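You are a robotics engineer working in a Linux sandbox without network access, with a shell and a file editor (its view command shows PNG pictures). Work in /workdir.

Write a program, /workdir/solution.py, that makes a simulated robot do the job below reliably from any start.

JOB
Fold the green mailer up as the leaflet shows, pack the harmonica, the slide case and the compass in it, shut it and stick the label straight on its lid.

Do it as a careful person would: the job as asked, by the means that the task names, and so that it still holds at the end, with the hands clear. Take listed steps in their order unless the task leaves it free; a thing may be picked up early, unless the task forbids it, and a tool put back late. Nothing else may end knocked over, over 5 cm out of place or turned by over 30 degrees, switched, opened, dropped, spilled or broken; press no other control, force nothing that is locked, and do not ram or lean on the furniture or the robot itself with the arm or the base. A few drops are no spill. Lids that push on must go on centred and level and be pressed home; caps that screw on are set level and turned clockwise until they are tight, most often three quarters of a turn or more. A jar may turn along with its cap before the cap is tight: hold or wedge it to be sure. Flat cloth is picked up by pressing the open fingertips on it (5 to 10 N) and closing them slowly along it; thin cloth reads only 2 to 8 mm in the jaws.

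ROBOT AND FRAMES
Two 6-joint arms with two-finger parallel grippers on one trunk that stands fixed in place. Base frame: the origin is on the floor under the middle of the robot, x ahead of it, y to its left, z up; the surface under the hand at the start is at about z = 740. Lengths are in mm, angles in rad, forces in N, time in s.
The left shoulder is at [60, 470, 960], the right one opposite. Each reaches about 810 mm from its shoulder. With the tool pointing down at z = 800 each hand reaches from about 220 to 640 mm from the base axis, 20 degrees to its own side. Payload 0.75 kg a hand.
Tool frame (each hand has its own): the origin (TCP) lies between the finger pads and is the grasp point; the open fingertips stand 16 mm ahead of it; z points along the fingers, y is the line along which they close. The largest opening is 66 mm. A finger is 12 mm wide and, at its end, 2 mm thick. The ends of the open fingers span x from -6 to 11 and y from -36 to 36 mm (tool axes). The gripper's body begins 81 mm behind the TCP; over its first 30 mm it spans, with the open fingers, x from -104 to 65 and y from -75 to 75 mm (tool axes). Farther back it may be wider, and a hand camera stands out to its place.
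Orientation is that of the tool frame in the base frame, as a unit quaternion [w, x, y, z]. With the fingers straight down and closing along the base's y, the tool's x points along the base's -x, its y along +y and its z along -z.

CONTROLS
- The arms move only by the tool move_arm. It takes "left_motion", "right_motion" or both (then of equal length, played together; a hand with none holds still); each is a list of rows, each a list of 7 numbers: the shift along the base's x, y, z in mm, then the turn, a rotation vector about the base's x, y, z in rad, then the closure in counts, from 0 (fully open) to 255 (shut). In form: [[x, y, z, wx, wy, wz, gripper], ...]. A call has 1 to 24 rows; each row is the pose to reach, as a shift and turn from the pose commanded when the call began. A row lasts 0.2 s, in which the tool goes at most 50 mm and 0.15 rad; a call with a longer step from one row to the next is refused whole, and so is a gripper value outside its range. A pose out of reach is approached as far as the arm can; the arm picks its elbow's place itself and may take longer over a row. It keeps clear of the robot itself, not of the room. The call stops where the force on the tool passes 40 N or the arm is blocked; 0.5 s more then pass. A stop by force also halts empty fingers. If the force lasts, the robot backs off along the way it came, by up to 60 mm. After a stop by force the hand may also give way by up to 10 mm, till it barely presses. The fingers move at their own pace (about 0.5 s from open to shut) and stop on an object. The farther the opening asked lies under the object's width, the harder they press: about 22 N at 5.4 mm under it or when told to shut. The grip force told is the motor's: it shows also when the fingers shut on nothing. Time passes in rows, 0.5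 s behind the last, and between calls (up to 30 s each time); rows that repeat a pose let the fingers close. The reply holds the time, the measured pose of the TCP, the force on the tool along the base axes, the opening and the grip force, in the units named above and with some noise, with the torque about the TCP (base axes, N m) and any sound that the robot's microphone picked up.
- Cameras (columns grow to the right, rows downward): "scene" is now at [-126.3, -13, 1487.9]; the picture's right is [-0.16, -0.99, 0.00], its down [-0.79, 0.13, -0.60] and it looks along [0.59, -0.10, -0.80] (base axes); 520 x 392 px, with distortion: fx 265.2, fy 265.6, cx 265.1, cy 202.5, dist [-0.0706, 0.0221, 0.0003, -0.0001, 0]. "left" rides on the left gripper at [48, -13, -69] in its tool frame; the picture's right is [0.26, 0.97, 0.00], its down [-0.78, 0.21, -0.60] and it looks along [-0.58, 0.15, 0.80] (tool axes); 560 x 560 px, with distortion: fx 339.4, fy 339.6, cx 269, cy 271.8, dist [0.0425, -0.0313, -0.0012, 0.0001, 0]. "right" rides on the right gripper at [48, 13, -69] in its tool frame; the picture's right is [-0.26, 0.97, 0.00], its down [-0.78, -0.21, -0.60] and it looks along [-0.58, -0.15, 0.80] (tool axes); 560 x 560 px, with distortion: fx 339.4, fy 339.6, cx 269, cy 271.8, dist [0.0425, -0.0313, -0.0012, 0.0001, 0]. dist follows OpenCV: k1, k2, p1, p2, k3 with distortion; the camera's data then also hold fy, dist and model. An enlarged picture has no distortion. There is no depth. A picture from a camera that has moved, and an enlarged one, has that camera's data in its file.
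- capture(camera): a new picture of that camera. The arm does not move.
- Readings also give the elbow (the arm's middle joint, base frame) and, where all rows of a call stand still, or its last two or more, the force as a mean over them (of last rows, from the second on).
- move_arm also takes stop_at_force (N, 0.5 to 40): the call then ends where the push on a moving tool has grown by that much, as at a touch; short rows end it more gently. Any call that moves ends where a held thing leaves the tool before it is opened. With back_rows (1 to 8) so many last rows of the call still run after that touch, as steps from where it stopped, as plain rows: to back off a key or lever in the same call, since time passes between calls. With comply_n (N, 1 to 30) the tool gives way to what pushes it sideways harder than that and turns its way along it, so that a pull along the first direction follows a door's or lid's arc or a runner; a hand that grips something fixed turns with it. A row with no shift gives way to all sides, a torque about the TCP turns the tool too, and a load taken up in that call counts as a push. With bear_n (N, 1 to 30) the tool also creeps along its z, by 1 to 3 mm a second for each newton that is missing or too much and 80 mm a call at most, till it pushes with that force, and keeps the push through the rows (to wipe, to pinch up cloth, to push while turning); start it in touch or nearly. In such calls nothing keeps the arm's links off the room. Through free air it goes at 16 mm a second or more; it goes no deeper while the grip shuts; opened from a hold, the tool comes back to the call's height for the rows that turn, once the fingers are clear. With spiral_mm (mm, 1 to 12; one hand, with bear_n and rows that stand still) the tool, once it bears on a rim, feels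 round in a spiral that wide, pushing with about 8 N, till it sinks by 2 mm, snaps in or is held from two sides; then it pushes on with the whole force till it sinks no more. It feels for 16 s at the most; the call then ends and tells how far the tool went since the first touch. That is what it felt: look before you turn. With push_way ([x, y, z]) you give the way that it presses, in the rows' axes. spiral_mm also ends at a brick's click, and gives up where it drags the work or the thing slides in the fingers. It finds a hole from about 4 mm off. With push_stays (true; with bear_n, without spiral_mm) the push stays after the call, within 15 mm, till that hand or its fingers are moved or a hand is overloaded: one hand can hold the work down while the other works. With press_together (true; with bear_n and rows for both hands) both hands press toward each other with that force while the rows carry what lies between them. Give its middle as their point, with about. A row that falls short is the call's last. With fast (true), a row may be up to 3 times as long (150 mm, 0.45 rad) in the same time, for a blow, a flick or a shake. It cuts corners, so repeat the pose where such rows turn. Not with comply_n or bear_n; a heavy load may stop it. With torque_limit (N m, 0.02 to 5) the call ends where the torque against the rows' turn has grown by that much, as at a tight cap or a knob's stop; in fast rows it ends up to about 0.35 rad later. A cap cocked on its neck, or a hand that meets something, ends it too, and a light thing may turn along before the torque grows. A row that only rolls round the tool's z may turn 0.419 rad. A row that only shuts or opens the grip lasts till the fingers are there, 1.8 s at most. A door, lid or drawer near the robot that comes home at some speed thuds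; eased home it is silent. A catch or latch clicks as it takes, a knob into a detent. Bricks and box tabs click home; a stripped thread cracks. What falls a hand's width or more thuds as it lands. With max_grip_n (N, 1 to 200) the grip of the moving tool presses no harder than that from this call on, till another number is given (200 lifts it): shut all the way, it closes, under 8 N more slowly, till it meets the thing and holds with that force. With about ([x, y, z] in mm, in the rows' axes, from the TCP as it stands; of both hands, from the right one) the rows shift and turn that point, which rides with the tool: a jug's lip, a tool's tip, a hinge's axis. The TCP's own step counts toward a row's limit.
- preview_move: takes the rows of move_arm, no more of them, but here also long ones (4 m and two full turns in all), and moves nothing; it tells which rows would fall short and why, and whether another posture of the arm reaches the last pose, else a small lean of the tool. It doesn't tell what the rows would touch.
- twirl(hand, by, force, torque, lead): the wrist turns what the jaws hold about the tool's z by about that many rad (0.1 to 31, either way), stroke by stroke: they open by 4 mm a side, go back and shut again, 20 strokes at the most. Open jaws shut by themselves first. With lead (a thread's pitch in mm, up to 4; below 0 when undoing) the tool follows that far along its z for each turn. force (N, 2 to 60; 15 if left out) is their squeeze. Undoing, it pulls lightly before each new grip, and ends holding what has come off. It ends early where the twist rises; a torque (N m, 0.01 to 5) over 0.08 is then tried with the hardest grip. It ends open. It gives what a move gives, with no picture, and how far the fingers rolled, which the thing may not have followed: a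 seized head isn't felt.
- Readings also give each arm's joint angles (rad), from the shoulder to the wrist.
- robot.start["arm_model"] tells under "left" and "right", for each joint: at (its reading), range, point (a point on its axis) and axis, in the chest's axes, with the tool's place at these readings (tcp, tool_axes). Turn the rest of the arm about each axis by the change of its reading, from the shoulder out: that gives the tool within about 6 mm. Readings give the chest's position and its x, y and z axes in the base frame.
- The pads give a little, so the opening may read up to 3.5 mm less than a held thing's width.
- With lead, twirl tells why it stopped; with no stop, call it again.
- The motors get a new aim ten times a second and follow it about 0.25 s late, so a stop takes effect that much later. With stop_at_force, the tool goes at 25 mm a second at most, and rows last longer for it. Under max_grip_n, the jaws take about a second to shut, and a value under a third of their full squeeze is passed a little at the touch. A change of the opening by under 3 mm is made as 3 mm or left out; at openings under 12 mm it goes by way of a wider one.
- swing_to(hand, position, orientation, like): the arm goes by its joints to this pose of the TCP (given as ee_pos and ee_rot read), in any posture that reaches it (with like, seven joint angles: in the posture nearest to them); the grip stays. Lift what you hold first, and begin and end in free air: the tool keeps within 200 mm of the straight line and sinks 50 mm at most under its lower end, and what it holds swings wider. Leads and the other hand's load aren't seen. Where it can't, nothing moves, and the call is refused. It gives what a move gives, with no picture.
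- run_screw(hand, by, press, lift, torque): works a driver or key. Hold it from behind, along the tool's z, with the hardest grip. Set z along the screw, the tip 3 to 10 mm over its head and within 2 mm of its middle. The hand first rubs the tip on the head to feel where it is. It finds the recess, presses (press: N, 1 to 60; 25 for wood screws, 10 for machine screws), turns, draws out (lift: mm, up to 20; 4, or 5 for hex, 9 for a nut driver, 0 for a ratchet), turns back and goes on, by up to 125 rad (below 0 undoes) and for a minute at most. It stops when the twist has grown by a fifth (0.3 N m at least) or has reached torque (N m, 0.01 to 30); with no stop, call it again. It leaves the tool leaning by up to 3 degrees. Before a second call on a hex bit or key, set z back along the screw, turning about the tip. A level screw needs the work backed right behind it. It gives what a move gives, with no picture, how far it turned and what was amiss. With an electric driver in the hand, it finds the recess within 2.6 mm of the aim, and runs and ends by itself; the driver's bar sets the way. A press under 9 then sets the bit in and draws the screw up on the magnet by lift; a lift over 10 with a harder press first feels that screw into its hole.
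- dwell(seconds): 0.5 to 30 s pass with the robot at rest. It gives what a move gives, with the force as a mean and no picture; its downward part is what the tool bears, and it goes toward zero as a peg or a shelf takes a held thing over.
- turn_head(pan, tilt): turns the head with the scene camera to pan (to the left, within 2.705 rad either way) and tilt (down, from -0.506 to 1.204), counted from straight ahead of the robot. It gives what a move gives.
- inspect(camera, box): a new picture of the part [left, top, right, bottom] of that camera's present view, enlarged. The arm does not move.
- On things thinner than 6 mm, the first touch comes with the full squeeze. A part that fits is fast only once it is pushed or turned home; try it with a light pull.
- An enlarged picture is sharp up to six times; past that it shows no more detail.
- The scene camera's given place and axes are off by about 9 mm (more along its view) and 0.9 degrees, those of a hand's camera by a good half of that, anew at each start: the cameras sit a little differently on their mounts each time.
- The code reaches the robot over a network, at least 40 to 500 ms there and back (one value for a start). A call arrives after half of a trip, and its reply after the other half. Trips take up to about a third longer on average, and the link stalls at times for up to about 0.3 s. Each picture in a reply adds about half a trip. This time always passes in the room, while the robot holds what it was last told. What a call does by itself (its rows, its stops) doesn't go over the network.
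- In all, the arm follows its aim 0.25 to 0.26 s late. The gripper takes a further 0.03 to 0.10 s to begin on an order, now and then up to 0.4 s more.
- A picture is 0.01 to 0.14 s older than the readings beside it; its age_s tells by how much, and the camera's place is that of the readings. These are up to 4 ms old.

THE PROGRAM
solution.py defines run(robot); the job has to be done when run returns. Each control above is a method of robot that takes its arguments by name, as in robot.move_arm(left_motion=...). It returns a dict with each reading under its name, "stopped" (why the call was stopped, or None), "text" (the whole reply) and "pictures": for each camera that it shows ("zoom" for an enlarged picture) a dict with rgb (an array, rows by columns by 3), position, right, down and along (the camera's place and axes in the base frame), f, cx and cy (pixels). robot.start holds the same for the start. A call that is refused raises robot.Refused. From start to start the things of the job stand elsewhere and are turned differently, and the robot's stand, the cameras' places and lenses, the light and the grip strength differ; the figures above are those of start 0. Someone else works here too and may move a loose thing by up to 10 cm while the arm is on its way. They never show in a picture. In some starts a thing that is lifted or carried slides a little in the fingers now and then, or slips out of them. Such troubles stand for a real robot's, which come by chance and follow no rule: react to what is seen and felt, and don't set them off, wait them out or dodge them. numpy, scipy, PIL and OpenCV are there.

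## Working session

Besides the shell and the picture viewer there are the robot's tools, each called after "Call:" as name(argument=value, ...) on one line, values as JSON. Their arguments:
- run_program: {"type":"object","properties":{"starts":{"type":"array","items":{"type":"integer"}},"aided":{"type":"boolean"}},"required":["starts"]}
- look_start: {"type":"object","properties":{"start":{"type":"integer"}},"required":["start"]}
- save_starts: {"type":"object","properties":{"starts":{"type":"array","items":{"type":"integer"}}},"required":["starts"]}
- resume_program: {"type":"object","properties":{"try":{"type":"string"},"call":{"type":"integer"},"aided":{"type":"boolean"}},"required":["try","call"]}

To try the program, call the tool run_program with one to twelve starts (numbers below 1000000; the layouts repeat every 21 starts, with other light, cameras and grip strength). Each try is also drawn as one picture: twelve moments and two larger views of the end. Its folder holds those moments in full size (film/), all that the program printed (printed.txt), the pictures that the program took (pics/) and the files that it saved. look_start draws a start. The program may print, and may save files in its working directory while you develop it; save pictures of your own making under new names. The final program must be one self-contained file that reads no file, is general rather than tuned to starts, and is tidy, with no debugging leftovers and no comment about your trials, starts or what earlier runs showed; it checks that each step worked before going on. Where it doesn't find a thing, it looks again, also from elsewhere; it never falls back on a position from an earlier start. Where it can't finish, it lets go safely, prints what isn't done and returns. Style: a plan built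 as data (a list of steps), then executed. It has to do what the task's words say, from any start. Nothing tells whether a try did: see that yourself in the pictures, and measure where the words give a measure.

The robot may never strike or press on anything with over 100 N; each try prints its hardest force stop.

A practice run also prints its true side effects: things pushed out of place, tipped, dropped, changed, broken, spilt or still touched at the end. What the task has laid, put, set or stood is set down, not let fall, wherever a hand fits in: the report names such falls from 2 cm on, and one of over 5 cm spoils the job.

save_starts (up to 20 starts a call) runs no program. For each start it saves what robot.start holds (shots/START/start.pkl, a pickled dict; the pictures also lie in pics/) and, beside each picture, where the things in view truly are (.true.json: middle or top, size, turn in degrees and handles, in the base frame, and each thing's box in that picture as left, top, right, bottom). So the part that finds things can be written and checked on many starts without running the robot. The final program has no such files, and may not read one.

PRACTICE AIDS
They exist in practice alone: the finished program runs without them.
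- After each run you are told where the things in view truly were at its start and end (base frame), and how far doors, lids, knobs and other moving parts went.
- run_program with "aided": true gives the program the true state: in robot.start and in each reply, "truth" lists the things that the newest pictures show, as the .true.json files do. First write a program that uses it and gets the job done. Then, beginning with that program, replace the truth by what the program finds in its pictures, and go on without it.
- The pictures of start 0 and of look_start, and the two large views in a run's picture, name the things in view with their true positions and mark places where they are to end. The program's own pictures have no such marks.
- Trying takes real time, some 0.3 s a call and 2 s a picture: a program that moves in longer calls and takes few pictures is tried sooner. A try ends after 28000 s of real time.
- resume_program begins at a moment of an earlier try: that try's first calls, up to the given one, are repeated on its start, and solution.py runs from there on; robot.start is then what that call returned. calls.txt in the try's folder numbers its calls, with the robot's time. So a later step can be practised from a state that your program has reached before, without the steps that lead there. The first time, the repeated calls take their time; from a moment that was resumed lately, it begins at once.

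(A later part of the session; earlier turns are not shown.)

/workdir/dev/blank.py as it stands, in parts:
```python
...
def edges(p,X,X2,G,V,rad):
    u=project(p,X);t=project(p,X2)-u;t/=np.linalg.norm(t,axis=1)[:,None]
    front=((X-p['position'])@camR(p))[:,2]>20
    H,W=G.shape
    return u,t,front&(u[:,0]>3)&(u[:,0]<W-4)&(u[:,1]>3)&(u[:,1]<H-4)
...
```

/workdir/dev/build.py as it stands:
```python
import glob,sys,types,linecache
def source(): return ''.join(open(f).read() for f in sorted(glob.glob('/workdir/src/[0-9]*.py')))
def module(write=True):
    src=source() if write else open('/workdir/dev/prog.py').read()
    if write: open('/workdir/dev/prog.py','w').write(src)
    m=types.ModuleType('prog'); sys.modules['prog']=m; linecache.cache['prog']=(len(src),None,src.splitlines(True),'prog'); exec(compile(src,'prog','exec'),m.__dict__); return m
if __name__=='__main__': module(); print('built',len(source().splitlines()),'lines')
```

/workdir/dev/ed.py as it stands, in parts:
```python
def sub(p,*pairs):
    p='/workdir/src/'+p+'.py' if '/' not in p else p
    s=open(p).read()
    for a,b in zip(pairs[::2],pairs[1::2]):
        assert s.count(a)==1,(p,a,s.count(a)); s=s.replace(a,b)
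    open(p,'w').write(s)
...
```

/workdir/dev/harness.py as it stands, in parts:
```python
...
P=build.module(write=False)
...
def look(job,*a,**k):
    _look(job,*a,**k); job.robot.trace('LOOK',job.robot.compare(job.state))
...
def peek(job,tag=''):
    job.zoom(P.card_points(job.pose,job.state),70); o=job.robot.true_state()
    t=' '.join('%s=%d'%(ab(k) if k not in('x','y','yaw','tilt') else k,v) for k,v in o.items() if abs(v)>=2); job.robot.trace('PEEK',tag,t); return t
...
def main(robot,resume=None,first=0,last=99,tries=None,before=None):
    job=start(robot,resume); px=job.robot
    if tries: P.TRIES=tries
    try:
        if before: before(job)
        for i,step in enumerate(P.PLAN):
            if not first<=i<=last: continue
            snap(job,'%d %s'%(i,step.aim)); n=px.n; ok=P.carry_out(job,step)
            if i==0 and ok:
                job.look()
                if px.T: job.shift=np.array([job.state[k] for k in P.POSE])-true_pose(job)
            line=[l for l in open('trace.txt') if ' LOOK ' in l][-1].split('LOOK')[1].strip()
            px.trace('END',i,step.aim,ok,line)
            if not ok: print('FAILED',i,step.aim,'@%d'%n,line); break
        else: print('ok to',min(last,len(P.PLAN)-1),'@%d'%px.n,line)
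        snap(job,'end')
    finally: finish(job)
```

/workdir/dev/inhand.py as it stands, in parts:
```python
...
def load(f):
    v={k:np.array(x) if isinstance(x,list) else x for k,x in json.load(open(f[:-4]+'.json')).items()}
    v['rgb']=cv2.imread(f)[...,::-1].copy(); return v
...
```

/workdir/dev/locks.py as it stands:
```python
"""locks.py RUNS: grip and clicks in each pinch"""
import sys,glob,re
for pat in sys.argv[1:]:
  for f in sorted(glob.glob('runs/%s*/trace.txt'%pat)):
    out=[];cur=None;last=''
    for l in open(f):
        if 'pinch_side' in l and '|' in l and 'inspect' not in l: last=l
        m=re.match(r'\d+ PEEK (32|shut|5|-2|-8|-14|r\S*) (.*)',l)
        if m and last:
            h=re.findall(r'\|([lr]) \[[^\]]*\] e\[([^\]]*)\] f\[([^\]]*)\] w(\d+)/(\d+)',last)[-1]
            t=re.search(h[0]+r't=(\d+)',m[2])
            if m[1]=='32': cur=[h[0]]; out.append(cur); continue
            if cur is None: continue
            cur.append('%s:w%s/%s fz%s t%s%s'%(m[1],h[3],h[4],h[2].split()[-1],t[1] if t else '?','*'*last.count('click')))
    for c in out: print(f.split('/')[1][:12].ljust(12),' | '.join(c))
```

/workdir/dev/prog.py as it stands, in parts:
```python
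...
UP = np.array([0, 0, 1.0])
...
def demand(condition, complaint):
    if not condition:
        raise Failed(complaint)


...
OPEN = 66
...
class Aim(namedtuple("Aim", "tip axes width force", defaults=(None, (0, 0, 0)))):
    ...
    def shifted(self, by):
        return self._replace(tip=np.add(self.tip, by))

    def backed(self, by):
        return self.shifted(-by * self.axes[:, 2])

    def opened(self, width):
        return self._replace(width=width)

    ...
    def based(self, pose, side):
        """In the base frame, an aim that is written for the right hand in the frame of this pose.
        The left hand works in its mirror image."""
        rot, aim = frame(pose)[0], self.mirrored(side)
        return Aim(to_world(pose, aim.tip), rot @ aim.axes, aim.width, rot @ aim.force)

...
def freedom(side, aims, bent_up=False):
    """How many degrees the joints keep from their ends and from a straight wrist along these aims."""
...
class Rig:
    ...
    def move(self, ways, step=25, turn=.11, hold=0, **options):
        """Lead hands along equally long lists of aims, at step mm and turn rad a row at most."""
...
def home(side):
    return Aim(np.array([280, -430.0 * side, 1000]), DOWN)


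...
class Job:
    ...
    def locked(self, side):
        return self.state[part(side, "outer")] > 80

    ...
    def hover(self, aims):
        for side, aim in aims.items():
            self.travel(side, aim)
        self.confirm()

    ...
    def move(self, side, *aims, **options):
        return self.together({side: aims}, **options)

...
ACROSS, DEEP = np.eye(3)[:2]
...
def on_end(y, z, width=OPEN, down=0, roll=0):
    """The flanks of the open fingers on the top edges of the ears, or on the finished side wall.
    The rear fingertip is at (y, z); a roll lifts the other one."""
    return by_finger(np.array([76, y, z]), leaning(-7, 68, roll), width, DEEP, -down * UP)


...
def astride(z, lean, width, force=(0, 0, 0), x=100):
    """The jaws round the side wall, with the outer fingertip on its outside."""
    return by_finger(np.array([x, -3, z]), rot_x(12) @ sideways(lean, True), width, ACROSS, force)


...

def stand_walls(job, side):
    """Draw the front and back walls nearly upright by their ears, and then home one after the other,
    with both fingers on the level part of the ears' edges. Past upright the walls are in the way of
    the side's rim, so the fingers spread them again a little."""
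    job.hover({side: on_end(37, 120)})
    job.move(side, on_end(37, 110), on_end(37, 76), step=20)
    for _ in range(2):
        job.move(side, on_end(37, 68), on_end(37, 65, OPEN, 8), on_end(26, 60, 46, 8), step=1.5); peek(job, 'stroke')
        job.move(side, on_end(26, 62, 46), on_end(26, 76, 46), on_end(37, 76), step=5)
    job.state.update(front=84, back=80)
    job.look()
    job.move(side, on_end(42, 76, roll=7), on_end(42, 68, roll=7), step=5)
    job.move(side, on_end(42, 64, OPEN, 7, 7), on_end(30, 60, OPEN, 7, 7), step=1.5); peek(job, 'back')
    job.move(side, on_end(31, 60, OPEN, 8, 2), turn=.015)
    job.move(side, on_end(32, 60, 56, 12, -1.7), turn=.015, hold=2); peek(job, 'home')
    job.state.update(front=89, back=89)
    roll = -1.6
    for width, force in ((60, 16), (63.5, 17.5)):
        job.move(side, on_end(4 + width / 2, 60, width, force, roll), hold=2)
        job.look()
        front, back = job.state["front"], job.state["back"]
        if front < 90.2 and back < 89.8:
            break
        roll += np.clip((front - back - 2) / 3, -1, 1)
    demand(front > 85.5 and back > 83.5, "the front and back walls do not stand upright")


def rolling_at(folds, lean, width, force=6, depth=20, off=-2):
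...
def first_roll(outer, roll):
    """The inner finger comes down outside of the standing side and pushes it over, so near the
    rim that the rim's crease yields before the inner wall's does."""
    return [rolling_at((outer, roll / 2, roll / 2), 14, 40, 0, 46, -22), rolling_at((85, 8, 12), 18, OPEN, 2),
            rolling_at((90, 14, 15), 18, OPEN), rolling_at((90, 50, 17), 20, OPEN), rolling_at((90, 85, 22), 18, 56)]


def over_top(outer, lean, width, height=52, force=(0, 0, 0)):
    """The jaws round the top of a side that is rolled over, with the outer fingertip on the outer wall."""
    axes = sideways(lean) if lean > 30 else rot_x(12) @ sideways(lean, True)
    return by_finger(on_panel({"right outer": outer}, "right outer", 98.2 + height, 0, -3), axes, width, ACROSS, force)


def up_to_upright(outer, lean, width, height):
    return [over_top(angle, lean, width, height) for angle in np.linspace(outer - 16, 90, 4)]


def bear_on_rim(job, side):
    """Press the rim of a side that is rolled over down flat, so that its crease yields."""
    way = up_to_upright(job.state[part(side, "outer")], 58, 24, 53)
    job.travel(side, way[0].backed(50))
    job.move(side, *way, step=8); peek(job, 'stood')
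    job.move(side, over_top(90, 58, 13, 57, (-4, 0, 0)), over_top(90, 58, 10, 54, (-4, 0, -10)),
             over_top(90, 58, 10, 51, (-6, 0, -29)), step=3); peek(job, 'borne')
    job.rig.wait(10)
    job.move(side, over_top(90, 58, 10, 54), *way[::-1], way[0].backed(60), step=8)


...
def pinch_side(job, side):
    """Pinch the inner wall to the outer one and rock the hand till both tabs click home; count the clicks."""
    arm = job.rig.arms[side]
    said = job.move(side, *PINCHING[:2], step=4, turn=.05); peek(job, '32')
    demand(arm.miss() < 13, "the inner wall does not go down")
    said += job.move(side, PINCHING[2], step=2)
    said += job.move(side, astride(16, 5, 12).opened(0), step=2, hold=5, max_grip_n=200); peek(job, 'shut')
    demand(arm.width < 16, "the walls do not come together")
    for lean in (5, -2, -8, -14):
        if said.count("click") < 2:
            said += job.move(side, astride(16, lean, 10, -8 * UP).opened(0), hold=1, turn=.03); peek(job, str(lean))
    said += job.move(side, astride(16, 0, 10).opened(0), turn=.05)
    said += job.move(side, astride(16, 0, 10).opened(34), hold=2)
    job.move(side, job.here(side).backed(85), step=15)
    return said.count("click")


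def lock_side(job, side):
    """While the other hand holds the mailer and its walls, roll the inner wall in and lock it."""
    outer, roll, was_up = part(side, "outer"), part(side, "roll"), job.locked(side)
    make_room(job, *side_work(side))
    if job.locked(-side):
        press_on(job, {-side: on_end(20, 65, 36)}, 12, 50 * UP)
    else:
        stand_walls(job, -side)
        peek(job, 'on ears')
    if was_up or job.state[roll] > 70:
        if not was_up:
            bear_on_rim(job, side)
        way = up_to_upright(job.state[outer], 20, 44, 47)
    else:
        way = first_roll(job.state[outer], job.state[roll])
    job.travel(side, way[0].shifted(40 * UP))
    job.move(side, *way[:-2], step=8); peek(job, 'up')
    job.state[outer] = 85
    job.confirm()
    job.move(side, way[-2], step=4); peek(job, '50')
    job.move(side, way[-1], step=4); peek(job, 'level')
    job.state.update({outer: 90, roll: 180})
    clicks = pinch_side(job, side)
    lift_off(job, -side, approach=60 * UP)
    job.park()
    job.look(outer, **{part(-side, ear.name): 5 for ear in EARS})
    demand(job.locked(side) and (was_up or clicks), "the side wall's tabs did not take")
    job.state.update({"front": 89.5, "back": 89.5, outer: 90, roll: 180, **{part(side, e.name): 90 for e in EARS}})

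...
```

```bash
cd /workdir
python3 - <<'EOF'
import sys; sys.path.insert(0,'dev')
from ed import sub
sub('70_sides','''def stand_walls(job, side):
    """Draw the front and back walls nearly upright by their ears, and then home one after the other,
    with both fingers on the level part of the ears' edges. Past upright the walls are in the way of
    the side's rim, so the fingers spread them again a little."""
    job.hover({side: on_end(37, 120)})
    job.move(side, on_end(37, 110), on_end(37, 76), step=20)
    for _ in range(2):
''','''def draw_walls_in(job, side):
    """Stroke the ears together till the walls are nearly upright, and draw the back wall home."""
    for _ in range(2):
''','''    job.move(side, on_end(31, 60, OPEN, 8, 2), turn=.015)
    job.move(side, on_end(32, 60, 56, 12, -1.7), turn=.015, hold=2); peek(job, 'home')
''','''    job.move(side, on_end(31, 60, OPEN, 8, 2), turn=.015)


def stand_walls(job, side):
    """Hold the front and back walls upright, with both fingers on the level part of their ears' edges.
    Past upright the walls are in the way of the side's rim, so the fingers spread them again a little."""
    job.hover({side: on_end(37, 120)})
    job.move(side, on_end(37, 110), on_end(37, 76), step=20)
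    if job.locked(-side):
        job.move(side, on_end(33, 66, 62), on_end(33, 60, 62, 8), step=2)
    else:
        draw_walls_in(job, side)
    job.move(side, on_end(32, 60, 56, 12, -1.7), turn=.015, hold=2); peek(job, 'home')
''','''        job.look()
        front, back =''','''        job.look(front=3, back=3)
        front, back =''',
'''    return [over_top(angle, lean, width, height) for angle in np.linspace(outer - 16, 90, 4)]
''','''    way = [over_top(angle, lean, width, height) for angle in np.linspace(outer, 90, 4)]
    return [way[0].shifted(14 * ACROSS), *way]
''',
'''    job.move(side, over_top(90, 58, 10, 54), *way[::-1], way[0].backed(60), step=8)
''','''    job.move(side, over_top(90, 58, 10, 54), *way[::-1], way[0].backed(60), step=8)
''',
'''    said += job.move(side, astride(16, 5, 12).opened(0), step=2, hold=5, max_grip_n=200); peek(job, 'shut')
    demand(arm.width < 16, "the walls do not come together")
    for lean in (5, -2, -8, -14):
        if said.count("click") < 2:
            said += job.move(side, astride(16, lean, 10, -8 * UP).opened(0), hold=1, turn=.03); peek(job, str(lean))
    said += job.move(side, astride(16, 0, 10).opened(0), turn=.05)
''','''    for down in (10, 15, 19):
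        for z, lean, out in ((16, 5, 0), (18, 8, 3), (20, 11, 6)):
            if arm.width > 11:
                said += job.move(side, astride(z, lean, 12, out * ACROSS).opened(0), step=2, hold=5, max_grip_n=200); peek(job, 'shut')
        for lean in (5, -2, -8, -14):
            if said.count("click") < 2:
                said += job.move(side, astride(16, lean, 10, -down * UP).opened(0), hold=1, turn=.03); peek(job, str(lean))
        said += job.move(side, astride(16, 0, 10).opened(0), turn=.05)
        if "click" in said:
            break
        said += job.move(side, astride(16, 5, 16), hold=1)
''',
'''        way = up_to_upright(job.state[outer], 20, 44, 47)
''','''        way = [*up_to_upright(job.state[outer], 30, OPEN, 50), over_top(90, 25, 50, 49), over_top(90, 20, 34, 47)]
''')
EOF
python3 dev/build.py; cat dev/ed.py; cat solution.py
python3 - <<'EOF'
import sys,pickle; sys.path.insert(0,'/workdir/dev')
from harness import *
L=pickle.load(open('/workdir/runs/105_start58/log.pkl','rb'))
for n in (342,402):
    S=pickle.load(open('/workdir/runs/105_start58/snap_288.pkl','rb'))
    e=[e for e in L if e['n']==n+1][0]
    S['state']=e['state']; print({k:round(v) for k,v in e['state'].items()})
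    pickle.dump(S,open('/workdir/runs/105_start58/snap_%d.pkl'%n,'wb'))
EOF
cat > solution.py <<'EOF'
import sys; sys.path.insert(0,'/workdir/dev')
from harness import *
def run(robot): main(robot,resume=('105_start58',288),first=7,last=9,tries=1)
EOF
grep -n -E "^ *(288|342|402)\b" runs/105_start58/calls.txt
```

```text
built 2078 lines
def sub(p,*pairs):
    p='/workdir/src/'+p+'.py' if '/' not in p else p
    s=open(p).read()
    for a,b in zip(pairs[::2],pairs[1::2]):
        assert s.count(a)==1,(p,a,s.count(a)); s=s.replace(a,b)
    open(p,'w').write(s)
def swap(p,a,b,new):
    """replace from marker a up to (not including) marker b; b=None: to the end"""
    p='/workdir/src/'+p+'.py' if '/' not in p else p
    s=open(p).read(); i=s.index(a); j=s.index(b,i+1) if b else len(s)
    open(p,'w').write(s[:i]+new+s[j:])
import sys; sys.path.insert(0,'/workdir/dev')
from harness import *
def run(robot): main(robot)
{'x': 379, 'y': -1, 'yaw': -91, 'front': 88, 'back': 88, 'lid': 2, 'flap': 0, 'left front ear': 89, 'left back ear': 93, 'left outer': 0, 'left roll': 0, 'left wing': 0, 'right front ear': 87, 'right back ear': 92, 'right outer': 89, 'right roll': 139, 'right wing': 0}
{'x': 373, 'y': 1, 'yaw': -93, 'front': 85, 'back': 81, 'lid': 2, 'flap': 0, 'left front ear': 83, 'left back ear': 79, 'left outer': 0, 'left roll': 0, 'left wing': 0, 'right front ear': 87, 'right back ear': 92, 'right outer': 53, 'right roll': 117, 'right wing': 0}
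288:288 597.9 s inspect
342:342 678.3 s inspect
402:402 761.6 s inspect
```

Call:
resume_program(try="105_start58", call=288, aided=true)

```text
start 58: the program ran to its end; ended at 847 s after 158 calls; force stops 0; side effects: none; picture: runs/106_start58/film.png
truly, at the start (base frame, mm): green mailer middle [346.0, -84.0, 741.0], turned -55.0 degrees; harmonica middle [626.0, -477.0, 757.0], turned -138.0 degrees; green mailer inside top [350.0, -82.0, 743.0], turned -55.0 degrees; slide case middle [534.0, -333.0, 756.0], turned -137.0 degrees; compass middle [557.0, -424.0, 756.0], turned -161.0 degrees; label middle [403.0, 354.0, 815.0], turned -85.0 degrees; green mailer left outer wall middle [274.0, 21.0, 741.0], turned to -0.0 degrees (shut 90.0, open 0.0); green mailer left wall top middle [256.0, 48.0, 741.0], turned to 0.0 degrees (shut 90.0, open 0.0); green mailer left back ear middle [348.0, 62.0, 741.0], turned to 0.0 degrees (shut 90.0, open 0.0); green mailer left inner wall middle [238.0, 74.0, 741.0], turned to 0.0 degrees (shut 90.0, open 0.0); green mailer left front ear middle [209.0, -33.0, 741.0], turned to -0.0 degrees (shut 90.0, open 0.0); green mailer back wall middle [417.0, -35.0, 741.0], turned to -0.0 degrees (shut 90.0, open 0.0); green mailer front wall middle [276.0, -132.0, 741.0], turned to 0.0 degrees (shut 90.0, open 0.0); green mailer left lid wing middle [425.0, 102.0, 741.0], turned to 0.0 degrees (shut 90.0, open 0.0); green mailer right inner wall middle [455.0, -242.0, 741.0], turned to 0.0 degrees (shut 90.0, open 0.0); keepsake board middle [572.0, -411.0, 744.0], turned -141.0 degrees
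truly, at the end (base frame, mm): green mailer middle [379.0, -37.0, 742.0], turned -90.0 degrees; harmonica middle [626.0, -477.0, 757.0], turned -138.0 degrees; green mailer inside top [383.0, -37.0, 743.0], turned -90.0 degrees; slide case middle [534.0, -333.0, 756.0], turned -137.0 degrees; compass middle [557.0, -424.0, 756.0], turned -161.0 degrees; label middle [403.0, 354.0, 815.0], turned -85.0 degrees; label feeder middle [447.0, 358.0, 777.0], turned -85.0 degrees; green mailer right lid wing middle [436.0, -145.0, 855.0], turned to -0.8 degrees (shut 90.0, open 0.0); green mailer right wall top middle [379.0, -133.0, 799.0], turned to 94.9 degrees (shut 90.0, open 0.0); green mailer right front ear middle [347.0, -133.0, 770.0], turned to 89.5 degrees (shut 90.0, open 0.0); green mailer right outer wall middle [379.0, -136.0, 771.0], turned to 89.6 degrees (shut 90.0, open 0.0); keepsake board middle [572.0, -411.0, 744.0], turned -141.0 degrees; green mailer right inner wall middle [379.0, -129.0, 770.0], turned to 85.4 degrees (shut 90.0, open 0.0); green mailer right back ear middle [411.0, -132.0, 769.0], turned to 89.5 degrees (shut 90.0, open 0.0); green mailer left lid wing middle [435.0, 71.0, 855.0], turned to -1.4 degrees (shut 90.0, open 0.0); green mailer tuck flap middle [435.0, -37.0, 935.0], turned to 0.0 degrees (shut 90.0, open 0.0)
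truly, parts that move: green mailer left outer wall turns from 90 (shut) to 0 (open) degrees: -0 at the start, -0 to 90.4 on the way, 89.6 at the end; green mailer left wall top turns from 90 (shut) to 0 (open) degrees: 0 at the start, -0.1 to 98.7 on the way, 80.1 at the end; green mailer left back ear turns from 90 (shut) to 0 (open) degrees: 0 at the start, -1.2 to 153.7 on the way, 89.5 at the end; green mailer left inner wall turns from 90 (shut) to 0 (open) degrees: 0 at the start, -0.1 to 110.1 on the way, 99.1 at the end; green mailer left front ear turns from 90 (shut) to 0 (open) degrees: -0 at the start, -13.8 to 149 on the way, 89.5 at the end; green mailer back wall turns from 90 (shut) to 0 (open) degrees: -0 at the start, -0 to 138.4 on the way, 90.3 at the end; green mailer front wall turns from 90 (shut) to 0 (open) degrees: 0 at the start, 0 to 141.4 on the way, 89.2 at the end; green mailer left lid wing turns from 90 (shut) to 0 (open) degrees: 0 at the start, -1.8 to 0.1 on the way, -1.4 at the end
ok to 9 @446 382,-35,-89.4 d[ 1.5 -0.7  0.1] F=90/? B=90/? lfe=83/? lbe=89/? lo=89/? lr=180/-1+-1 rfe=92/89 rbe=90/89 ro=90/89 rr=180/94+85
```

```bash
cd /workdir; python3 dev/locks.py 106; sed -i "s/288),first=7,last=9/342),first=7,last=7/" solution.py; cat solution.py
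```

```text
106_start58  r | shut:w13/17 fz-3 t71 | shut:w10/20 fz-8 t69 | 5:w9/18 fz11 t70 | -2:w9/16 fz14 t74 | -8:w10/20 fz14 t79**
106_start58  l | shut:w13/19 fz0 t71 | shut:w10/20 fz0 t69 | 5:w9/18 fz14 t74 | -2:w9/18 fz14 t80**
import sys; sys.path.insert(0,'/workdir/dev')
from harness import *
def run(robot): main(robot,resume=('105_start58',342),first=7,last=7,tries=1)
```

Call:
resume_program(try="105_start58", call=342, aided=true)

```text
start 58: the program ran to its end; ended at 743 s after 49 calls; force stops 0; side effects: none; picture: runs/107_start58/film.png
truly, at the start (base frame, mm): green mailer middle [346.0, -84.0, 741.0], turned -55.0 degrees; harmonica middle [626.0, -477.0, 757.0], turned -138.0 degrees; green mailer inside top [350.0, -82.0, 743.0], turned -55.0 degrees; slide case middle [534.0, -333.0, 756.0], turned -137.0 degrees; compass middle [557.0, -424.0, 756.0], turned -161.0 degrees; label middle [403.0, 354.0, 815.0], turned -85.0 degrees; green mailer left outer wall middle [274.0, 21.0, 741.0], turned to -0.0 degrees (shut 90.0, open 0.0); green mailer left wall top middle [256.0, 48.0, 741.0], turned to 0.0 degrees (shut 90.0, open 0.0); green mailer left back ear middle [348.0, 62.0, 741.0], turned to 0.0 degrees (shut 90.0, open 0.0); green mailer left inner wall middle [238.0, 74.0, 741.0], turned to 0.0 degrees (shut 90.0, open 0.0); green mailer left front ear middle [209.0, -33.0, 741.0], turned to -0.0 degrees (shut 90.0, open 0.0); green mailer back wall middle [417.0, -35.0, 741.0], turned to -0.0 degrees (shut 90.0, open 0.0); green mailer front wall middle [276.0, -132.0, 741.0], turned to 0.0 degrees (shut 90.0, open 0.0); green mailer left lid wing middle [425.0, 102.0, 741.0], turned to 0.0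 degrees (shut 90.0, open 0.0); green mailer right inner wall middle [455.0, -242.0, 741.0], turned to 0.0 degrees (shut 90.0, open 0.0); keepsake board middle [572.0, -411.0, 744.0], turned -141.0 degrees
truly, at the end (base frame, mm): green mailer middle [378.0, -3.0, 741.0], turned -91.0 degrees; harmonica middle [626.0, -477.0, 757.0], turned -138.0 degrees; green mailer inside top [382.0, -3.0, 743.0], turned -91.0 degrees; slide case middle [534.0, -333.0, 756.0], turned -137.0 degrees; compass middle [557.0, -424.0, 756.0], turned -161.0 degrees; label middle [403.0, 354.0, 815.0], turned -85.0 degrees; label feeder middle [447.0, 358.0, 777.0], turned -85.0 degrees; green mailer left inner wall middle [381.0, 188.0, 742.0], turned to -0.0 degrees (shut 90.0, open 0.0); green mailer right lid wing middle [434.0, -113.0, 855.0], turned to 0.1 degrees (shut 90.0, open 0.0); green mailer left lid wing middle [438.0, 104.0, 855.0], turned to -1.4 degrees (shut 90.0, open 0.0); green mailer left wall top middle [381.0, 156.0, 742.0], turned to 0.1 degrees (shut 90.0, open 0.0); keepsake board middle [572.0, -411.0, 744.0], turned -141.0 degrees; green mailer right wall top middle [376.0, -99.0, 800.0], turned to 79.6 degrees (shut 90.0, open 0.0); green mailer left front ear middle [346.0, 97.0, 770.0], turned to 78.9 degrees (shut 90.0, open 0.0); green mailer right front ear middle [344.0, -98.0, 770.0], turned to 89.5 degrees (shut 90.0, open 0.0); green mailer left outer wall middle [380.0, 124.0, 742.0], turned to 0.6 degrees (shut 90.0, open 0.0)
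truly, parts that move: green mailer left outer wall turns from 90 (shut) to 0 (open) degrees: -0 at the start, -0 to 0.9 on the way, 0.6 at the end; green mailer left wall top turns from 90 (shut) to 0 (open) degrees: 0 at the start, 0 to 0.1 on the way, 0.1 at the end; green mailer left back ear turns from 90 (shut) to 0 (open) degrees: 0 at the start, 0 to 93.7 on the way, 82.9 at the end; green mailer left inner wall turns from 90 (shut) to 0 (open) degrees: 0 at the start, 0 to 0 on the way, -0 at the end; green mailer left front ear turns from 90 (shut) to 0 (open) degrees: -0 at the start, -0 to 78.9 on the way, 78.9 at the end; green mailer back wall turns from 90 (shut) to 0 (open) degrees: -0 at the start, -0 to 92.4 on the way, 89.6 at the end; green mailer front wall turns from 90 (shut) to 0 (open) degrees: 0 at the start, 0 to 89.3 on the way, 87.7 at the end; green mailer left lid wing turns from 90 (shut) to 0 (open) degrees: 0 at the start, -1.5 to 0.1 on the way, -1.4 at the end
ok to 7 @391 379,-1,-90.6 d[ 0.  -0.2 -0.1] F=87/? B=88/? lfe=80/78 lbe=84/? rfe=87/89 rbe=92/? ro=89/? rr=180/79+-1
```

```bash
cd /workdir; python3 dev/locks.py 107; grep -E "PEEK|LOOK" runs/107_start58/trace.txt | cut -c1-170; sed -i "s/342),first=7,last=7/402),first=7,last=7/" solution.py; cat solution.py
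```

```text
107_start58  r | shut:w9/21 fz0 t71 | 5:w9/21 fz16 t72 | -2:w9/22 fz11 t79**
343 LOOK 379,-1,-90.8 d[-1.8  0.8 -0.3] F=88/? B=88/? lfe=89/78 lbe=93/? rfe=87/89 rbe=92/? ro=89/89 rr=139/69+-1 
348 LOOK 379,-1,-90.7 d[-1.9  0.8 -0.2] F=88/85 B=88/90 lfe=89/78 lbe=93/81 rfe=87/? rbe=92/? ro=89/? rr=139/-1+-1 
352 PEEK home lfe=76 lbe=83 F=88 B=91 x=378 y=-4 yaw=-91
354 LOOK 379,-1,-90.6 d[ 0.1  0.6 -0.1] F=87/87 B=88/89 lfe=89/77 lbe=93/83 rfe=87/? rbe=92/? ro=89/? rr=139/-1+-1 
355 PEEK on ears lfe=77 lbe=83 F=87 B=89 x=378 y=-4 yaw=-91
361 PEEK up rt=69 rfe=89 lfe=77 ro=89 lbe=82 ri=107 x=378 y=-4 yaw=-91
362 LOOK 379,-1,-90.8 d[-0.4  0.9 -0.3] F=87/? B=88/? lfe=89/77 lbe=93/82 lr=0/0+-1 rfe=87/89 rbe=92/? ro=85/89 rr=139/69+107 
364 PEEK 50 rt=69 rfe=89 lfe=77 ro=89 lbe=83 ri=107 x=378 y=-4 yaw=-91
366 PEEK level rt=69 lfe=77 ro=89 lbe=83 F=86 ri=107 x=378 y=-3 yaw=-91
368 PEEK 32 rt=71 lfe=77 ro=87 lbe=83 F=86 B=89 ri=83 x=378 y=-3 yaw=-91
374 PEEK shut rt=71 lfe=78 ro=89 lbe=83 F=87 ri=108 x=378 y=-3 yaw=-91
376 PEEK 5 rt=72 lfe=78 ro=89 lbe=82 F=87 ri=108 x=378 y=-3 yaw=-91
378 PEEK -2 rt=79 lfe=78 ro=90 lbe=82 F=87 ri=100 x=378 y=-3 yaw=-91
391 LOOK 379,-1,-90.6 d[ 0.  -0.2 -0.1] F=87/? B=88/? lfe=80/78 lbe=84/? rfe=87/89 rbe=92/? ro=89/? rr=180/79+-1 
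import sys; sys.path.insert(0,'/workdir/dev')
from harness import *
def run(robot): main(robot,resume=('105_start58',402),first=7,last=7,tries=1)
```

Call:
resume_program(try="105_start58", call=402, aided=true)

```text
start 58: the program ran to its end; ended at 853 s after 51 calls; force stops 0; side effects: none; picture: runs/108_start58/film.png
truly, at the start (base frame, mm): green mailer middle [346.0, -84.0, 741.0], turned -55.0 degrees; harmonica middle [626.0, -477.0, 757.0], turned -138.0 degrees; green mailer inside top [350.0, -82.0, 743.0], turned -55.0 degrees; slide case middle [534.0, -333.0, 756.0], turned -137.0 degrees; compass middle [557.0, -424.0, 756.0], turned -161.0 degrees; label middle [403.0, 354.0, 815.0], turned -85.0 degrees; green mailer left outer wall middle [274.0, 21.0, 741.0], turned to -0.0 degrees (shut 90.0, open 0.0); green mailer left wall top middle [256.0, 48.0, 741.0], turned to 0.0 degrees (shut 90.0, open 0.0); green mailer left back ear middle [348.0, 62.0, 741.0], turned to 0.0 degrees (shut 90.0, open 0.0); green mailer left inner wall middle [238.0, 74.0, 741.0], turned to 0.0 degrees (shut 90.0, open 0.0); green mailer left front ear middle [209.0, -33.0, 741.0], turned to -0.0 degrees (shut 90.0, open 0.0); green mailer back wall middle [417.0, -35.0, 741.0], turned to -0.0 degrees (shut 90.0, open 0.0); green mailer front wall middle [276.0, -132.0, 741.0], turned to 0.0 degrees (shut 90.0, open 0.0); green mailer left lid wing middle [425.0, 102.0, 741.0], turned to 0.0 degrees (shut 90.0, open 0.0); green mailer right inner wall middle [455.0, -242.0, 741.0], turned to 0.0 degrees (shut 90.0, open 0.0); keepsake board middle [572.0, -411.0, 744.0], turned -141.0 degrees
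truly, at the end (base frame, mm): green mailer middle [368.0, 7.0, 741.0], turned -93.0 degrees; harmonica middle [626.0, -477.0, 757.0], turned -138.0 degrees; green mailer inside top [372.0, 7.0, 743.0], turned -93.0 degrees; slide case middle [534.0, -333.0, 756.0], turned -137.0 degrees; compass middle [557.0, -424.0, 756.0], turned -161.0 degrees; label middle [403.0, 354.0, 815.0], turned -85.0 degrees; label feeder middle [447.0, 358.0, 777.0], turned -85.0 degrees; green mailer left inner wall middle [377.0, 199.0, 743.0], turned to -0.0 degrees (shut 90.0, open 0.0); green mailer right wall top middle [361.0, -125.0, 791.0], turned to 56.1 degrees (shut 90.0, open 0.0); green mailer left wall top middle [376.0, 167.0, 742.0], turned to 0.1 degrees (shut 90.0, open 0.0); green mailer left lid wing middle [449.0, 111.0, 854.0], turned to -1.4 degrees (shut 90.0, open 0.0); green mailer right lid wing middle [437.0, -105.0, 854.0], turned to 0.0 degrees (shut 90.0, open 0.0); keepsake board middle [572.0, -411.0, 744.0], turned -141.0 degrees; green mailer right inner wall middle [362.0, -97.0, 805.0], turned to 49.0 degrees (shut 90.0, open 0.0); green mailer left front ear middle [338.0, 110.0, 771.0], turned to 75.9 degrees (shut 90.0, open 0.0); green mailer left outer wall middle [374.0, 135.0, 742.0], turned to 0.7 degrees (shut 90.0, open 0.0)
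truly, parts that move: green mailer left outer wall turns from 90 (shut) to 0 (open) degrees: -0 at the start, -0 to 0.8 on the way, 0.7 at the end; green mailer left wall top turns from 90 (shut) to 0 (open) degrees: 0 at the start, 0 to 0.1 on the way, 0.1 at the end; green mailer left back ear turns from 90 (shut) to 0 (open) degrees: 0 at the start, 0 to 88.7 on the way, 80.8 at the end; green mailer left inner wall turns from 90 (shut) to 0 (open) degrees: 0 at the start, 0 to 0 on the way, -0 at the end; green mailer left front ear turns from 90 (shut) to 0 (open) degrees: -0 at the start, -0 to 77.8 on the way, 75.9 at the end; green mailer back wall turns from 90 (shut) to 0 (open) degrees: -0 at the start, -0 to 92.4 on the way, 80.9 at the end; green mailer front wall turns from 90 (shut) to 0 (open) degrees: 0 at the start, 0 to 91.5 on the way, 84.6 at the end; green mailer left lid wing turns from 90 (shut) to 0 (open) degrees: 0 at the start, -1.5 to 0 on the way, -1.4 at the end
438 lock_side:1701 right hand out of reach, approached as far as the arm can: row 6 (row 6: joint 6 at its end (1 is at the shoulder); short by 9.0 mm and 0.017 rad)
Trouble while trying to lock the right side wall: a place is out of reach
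FAILED 7 lock the right side wall @402 369,10,-92.6 d[-0.3  0.1 -0.1] F=85/? B=79/? lfe=83/75 lbe=79/? rfe=87/? rbe=92/? ro=53/? rr=105/56+49
```

```bash
cd /workdir; grep -v inspect runs/108_start58/trace.txt | cut -c1-220; python3 - <<'EOF'
import sys; sys.path.insert(0,'/workdir/dev')
from harness import *
for x,y,yaw in ((370,0,-92.5),(370,-60,-90),(400,0,-90),(350,40,-90),(420,-100,-90),(380,100,-90)):
  pose=np.array([x,y,np.radians(yaw)])
  for side in (1,-1):
    o=[]
    for lean in (15,20,24,27,30):
        aims=[a.based(pose,side) for a in P.up_to_upright(53,lean,66,50)]
        o.append('%d:%.0f/%.0f'%(lean,P.freedom(side,aims),P.freedom(side,aims,True)))
    aims=[a.based(pose,side) for a in P.first_roll(50,18)]
    aims2=[a.based(pose,side) for a in P.up_to_upright(53,58,24,53)]
    print(x,y,yaw,side,o,'%.0f'%P.freedom(side,aims),'bear %.0f/%.0f'%(P.freedom(side,aims2),P.freedom(side,aims2,True)))
EOF
```

```text
402 SNAP 7 lock the right side wall
403 LOOK 373,1,-93.0 d[-0.4  0.1 -0.5] F=85/? B=81/? lfe=83/77 lbe=79/? rfe=87/? rbe=92/? ro=53/53 rr=117/54+63 
408 LOOK 373,1,-93.0 d[-0.2  0.3 -0.6] F=84/84 B=81/82 lfe=83/77 lbe=79/82 rfe=87/? rbe=92/? ro=53/? rr=117/-1+-1 
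409 770 lock_side:1692>stand_walls:1605  |l [-72   6  76] e[0.2 1.4 0.3] f[-3 -4  3] w66/0 
410 774 lock_side:1692>stand_walls:1609>draw_walls_in:1592  |l [-75  -1  58] e[-1.6 -3.8 -2.1] f[ 1  0 10] w46/0 
411 PEEK stroke lfe=76 lbe=82 F=87 B=92 x=371 y=-2 yaw=-93
412 776 lock_side:1692>stand_walls:1609>draw_walls_in:1593  |l [-74   3  70] e[-1.8 -1.  -6.1] f[-3 -3  1] w66/0 
413 780 lock_side:1692>stand_walls:1609>draw_walls_in:1592  |l [-74   0  58] e[-0.9 -2.9 -2.1] f[ 1  1 10] w45/0 
414 PEEK stroke lfe=76 lbe=84 F=87 B=92 x=371 y=-2 yaw=-93
415 783 lock_side:1692>stand_walls:1609>draw_walls_in:1593  |l [-73   4  71] e[-1.5 -0.7 -4.9] f[-2 -3  1] w66/0 
416 LOOK 372,1,-92.7 d[-0.5  0.1 -0.2] F=84/84 B=80/81 lfe=83/76 lbe=79/84 rfe=87/? rbe=92/? ro=53/? rr=117/-1+-1 
417 785 lock_side:1692>stand_walls:1609>draw_walls_in:1596  |l [-71  10  73] e[-0.8  0.8  1.5] f[-2 -3  4] w66/0 
418 788 lock_side:1692>stand_walls:1609>draw_walls_in:1597  |l [-72  -3  63] e[-1.7 -0.4 -0.7] f[3 6 0] w66/1 
419 PEEK back lfe=76 lbe=83 F=84 B=92 x=371 y=-2 yaw=-93
420 790 lock_side:1692>stand_walls:1609>draw_walls_in:1598  |l [-74  -5  59] e[-2.3 -2.9 -1.7] f[-3 -3 12] w66/0 
421 793 lock_side:1692>stand_walls:1610  |l [-73   1  58] e[ 0.  -3.5 -0.8] f[-4 -7 15] w56/0 
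422 PEEK home lfe=76 lbe=88 F=90 B=90 x=370 y=-2 yaw=-93
423 795 lock_side:1692>stand_walls:1614  |l [-73   1  59] e[-0.4 -3.3 -0.3] f[ 4  4 22] w58/0 
424 LOOK 371,1,-92.4 d[0.2 0.1 0.1] F=88/88 B=88/89 lfe=83/76 lbe=79/88 rfe=87/? rbe=92/? ro=53/? rr=117/-1+-1 
425 PEEK on ears lfe=76 lbe=88 F=88 B=89 x=370 y=-2 yaw=-93
428 803 lock_side:1696>bear_on_rim:1649  |r [96  1 63] e[ 1.3  1.2 -1.2] f[ 4 -4  3] w24/0 
429 PEEK stood rt=53 ri=63 ro=87 lfe=77 lbe=87 rfe=89 x=370 yaw=-93
430 807 lock_side:1696>bear_on_rim:1650  |r [100  -4  54] e[ 1.5 -4.5 -2.3] f[ 0  6 24] w15/11 
431 PEEK borne rt=85 ri=39 ro=85 lfe=77 lbe=88 rfe=89 x=370 yaw=-93
432 818 lock_side:1696>bear_on_rim:1652>wait:383  |l [-74   0  58] e[-1.1 -4.9 -0.8] f[ 3  2 22] w59/0 |r [100  -4  54] e[ 1.6 -4.3 -2.8] f[-3  6 27] w15/12 
433 824 lock_side:1696>bear_on_rim:1653  |r [173  -1  70] e[-18.   -1.1 -13.6] f[-3  3 -6] w24/0 
434 825 lock_side:1696>bear_on_rim:1653  |r [191  -1  81] e[ 0.4 -1.1 -3.2] f[-3  4 -5] w24/0 
438 832 lock_side:1701  |r [118  -6  62] e[45.  -2.8 -6. ] f[1 0 3] w66/0 right hand out of reach, approached as far as the arm can: row 6 (row 6: joint 6 at its end (1 is at the shoulder); short by 9.0 mm and 0.017 rad)
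441 835 let_go:2029  |r [118  -7  61] e[ 0.4 -0.4 -0.4] f[-3  4  0] w66/0 
442 837 let_go:2030  |r [149 -18 160] e[-1.8  0.2 -1.3] f[ 0 -1 -4] w66/0 
443 839 let_go:2029  |l [-74   0  59] e[0.3 0.1 0.5] f[1 1 0] w60/1 
444 841 let_go:2030  |l [-139   -9  121] e[-0.3 -1.8 -3.8] f[ 3  5 -5] w60/0 
453 LOOK 369,10,-92.6 d[-0.3  0.1 -0.1] F=85/? B=79/? lfe=83/75 lbe=79/? rfe=87/? rbe=92/? ro=53/? rr=105/56+49 
453 END 7 lock the right side wall False 369,10,-92.6 d[-0.3  0.1 -0.1] F=85/? B=79/? lfe=83/75 lbe=79/? rfe=87/? rbe=92/? ro=53/? rr=105/56+49
453 SNAP end
370 0 -92.5 1 ['15:26/-5', '20:20/0', '24:17/9', '27:3/15', '30:-19/15'] 23 bear 37/37
370 0 -92.5 -1 ['15:27/-4', '20:21/6', '24:7/16', '27:-21/19', '30:-9/19'] 22 bear 35/35
370 -60 -90 1 ['15:22/-2', '20:10/10', '24:-20/17', '27:-7/17', '30:7/19'] 14 bear 38/38
370 -60 -90 -1 ['15:32/-4', '20:26/-2', '24:22/5', '27:19/12', '30:5/17'] 28 bear 33/33
400 0 -90 1 ['15:29/-4', '20:23/5', '24:10/14', '27:-1/20', '30:-13/20'] 24 bear 33/33
400 0 -90 -1 ['15:29/-4', '20:23/5', '24:10/14', '27:-1/20', '30:-13/20'] 24 bear 33/33
350 40 -90 1 ['15:28/-4', '20:22/-2', '24:18/6', '27:14/14', '30:-3/15'] 25 bear 36/36
350 40 -90 -1 ['15:21/-5', '20:17/6', '24:-1/15', '27:-15/15', '30:1/16'] 19 bear 39/39
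420 -100 -90 1 ['15:13/4', '20:-3/17', '24:-8/23', '27:3/24', '30:13/25'] 0 bear 34/34
420 -100 -90 -1 ['15:21/-6', '20:24/-1', '24:26/4', '27:24/9', '30:16/15'] 26 bear 25/25
380 100 -90 1 ['15:26/-3', '20:29/-3', '24:26/2', '27:23/7', '30:18/14'] 30 bear 29/29
380 100 -90 -1 ['15:17/3', '20:-3/17', '24:-8/19', '27:5/20', '30:17/21'] 2 bear 38/38
```

```bash
cd /workdir; python3 - <<'EOF'
import sys; sys.path.insert(0,'dev')
from ed import sub
sub('70_sides','''[*up_to_upright(job.state[outer], 30, OPEN, 50), over_top(90, 25, 50, 49), over_top(90, 20, 34, 47)]''','''[*up_to_upright(job.state[outer], 18, OPEN, 54), over_top(90, 18, 50, 51), over_top(90, 18, 34, 47)]''',
'''return [way[0].shifted(14 * ACROSS), *way]''','''return [way[0].shifted(12 * ACROSS + 2 * UP), *way]''')
EOF
python3 dev/build.py
```

```text
built 2078 lines
```

Call:
resume_program(try="105_start58", call=402, aided=true)

```text
start 58: the program ran to its end; ended at 872 s after 66 calls; force stops 0; side effects: none; picture: runs/109_start58/film.png
truly, at the start (base frame, mm): green mailer middle [346.0, -84.0, 741.0], turned -55.0 degrees; harmonica middle [626.0, -477.0, 757.0], turned -138.0 degrees; green mailer inside top [350.0, -82.0, 743.0], turned -55.0 degrees; slide case middle [534.0, -333.0, 756.0], turned -137.0 degrees; compass middle [557.0, -424.0, 756.0], turned -161.0 degrees; label middle [403.0, 354.0, 815.0], turned -85.0 degrees; green mailer left outer wall middle [274.0, 21.0, 741.0], turned to -0.0 degrees (shut 90.0, open 0.0); green mailer left wall top middle [256.0, 48.0, 741.0], turned to 0.0 degrees (shut 90.0, open 0.0); green mailer left back ear middle [348.0, 62.0, 741.0], turned to 0.0 degrees (shut 90.0, open 0.0); green mailer left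 inner wall middle [238.0, 74.0, 741.0], turned to 0.0 degrees (shut 90.0, open 0.0); green mailer left front ear middle [209.0, -33.0, 741.0], turned to -0.0 degrees (shut 90.0, open 0.0); green mailer back wall middle [417.0, -35.0, 741.0], turned to -0.0 degrees (shut 90.0, open 0.0); green mailer front wall middle [276.0, -132.0, 741.0], turned to 0.0 degrees (shut 90.0, open 0.0); green mailer left lid wing middle [425.0, 102.0, 741.0], turned to 0.0 degrees (shut 90.0, open 0.0); green mailer right inner wall middle [455.0, -242.0, 741.0], turned to 0.0 degrees (shut 90.0, open 0.0); keepsake board middle [572.0, -411.0, 744.0], turned -141.0 degrees
truly, at the end (base frame, mm): green mailer middle [371.0, -1.0, 741.0], turned -93.0 degrees; harmonica middle [626.0, -477.0, 757.0], turned -138.0 degrees; green mailer inside top [375.0, -1.0, 743.0], turned -93.0 degrees; slide case middle [534.0, -333.0, 756.0], turned -137.0 degrees; compass middle [557.0, -424.0, 756.0], turned -161.0 degrees; label middle [403.0, 354.0, 815.0], turned -85.0 degrees; label feeder middle [447.0, 358.0, 777.0], turned -85.0 degrees; green mailer left inner wall middle [381.0, 191.0, 742.0], turned to -0.0 degrees (shut 90.0, open 0.0); green mailer right lid wing middle [422.0, -112.0, 855.0], turned to 0.1 degrees (shut 90.0, open 0.0); green mailer left lid wing middle [435.0, 104.0, 855.0], turned to -1.4 degrees (shut 90.0, open 0.0); green mailer left wall top middle [379.0, 159.0, 742.0], turned to 0.1 degrees (shut 90.0, open 0.0); keepsake board middle [572.0, -411.0, 744.0], turned -141.0 degrees; green mailer right wall top middle [365.0, -96.0, 800.0], turned to 79.7 degrees (shut 90.0, open 0.0); green mailer left front ear middle [343.0, 102.0, 770.0], turned to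 75.3 degrees (shut 90.0, open 0.0); green mailer left outer wall middle [378.0, 127.0, 742.0], turned to 0.5 degrees (shut 90.0, open 0.0); green mailer right front ear middle [333.0, -94.0, 770.0], turned to 89.5 degrees (shut 90.0, open 0.0)
truly, parts that move: green mailer left outer wall turns from 90 (shut) to 0 (open) degrees: -0 at the start, -0 to 0.5 on the way, 0.5 at the end; green mailer left wall top turns from 90 (shut) to 0 (open) degrees: 0 at the start, 0 to 0.1 on the way, 0.1 at the end; green mailer left back ear turns from 90 (shut) to 0 (open) degrees: 0 at the start, 0 to 86.5 on the way, 85.3 at the end; green mailer left inner wall turns from 90 (shut) to 0 (open) degrees: 0 at the start, 0 to 0 on the way, -0 at the end; green mailer left front ear turns from 90 (shut) to 0 (open) degrees: -0 at the start, -0 to 77.8 on the way, 75.3 at the end; green mailer back wall turns from 90 (shut) to 0 (open) degrees: -0 at the start, -0 to 92.4 on the way, 89.7 at the end; green mailer front wall turns from 90 (shut) to 0 (open) degrees: 0 at the start, 0 to 89.5 on the way, 88.1 at the end; green mailer left lid wing turns from 90 (shut) to 0 (open) degrees: 0 at the start, -2 to 0 on the way, -1.4 at the end
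ok to 7 @468 370,2,-93.2 d[-2.1  1.  -0.7] F=88/? B=87/? lfe=77/75 lbe=86/? rfe=87/89 rbe=92/? ro=89/? rr=180/79+-1
```

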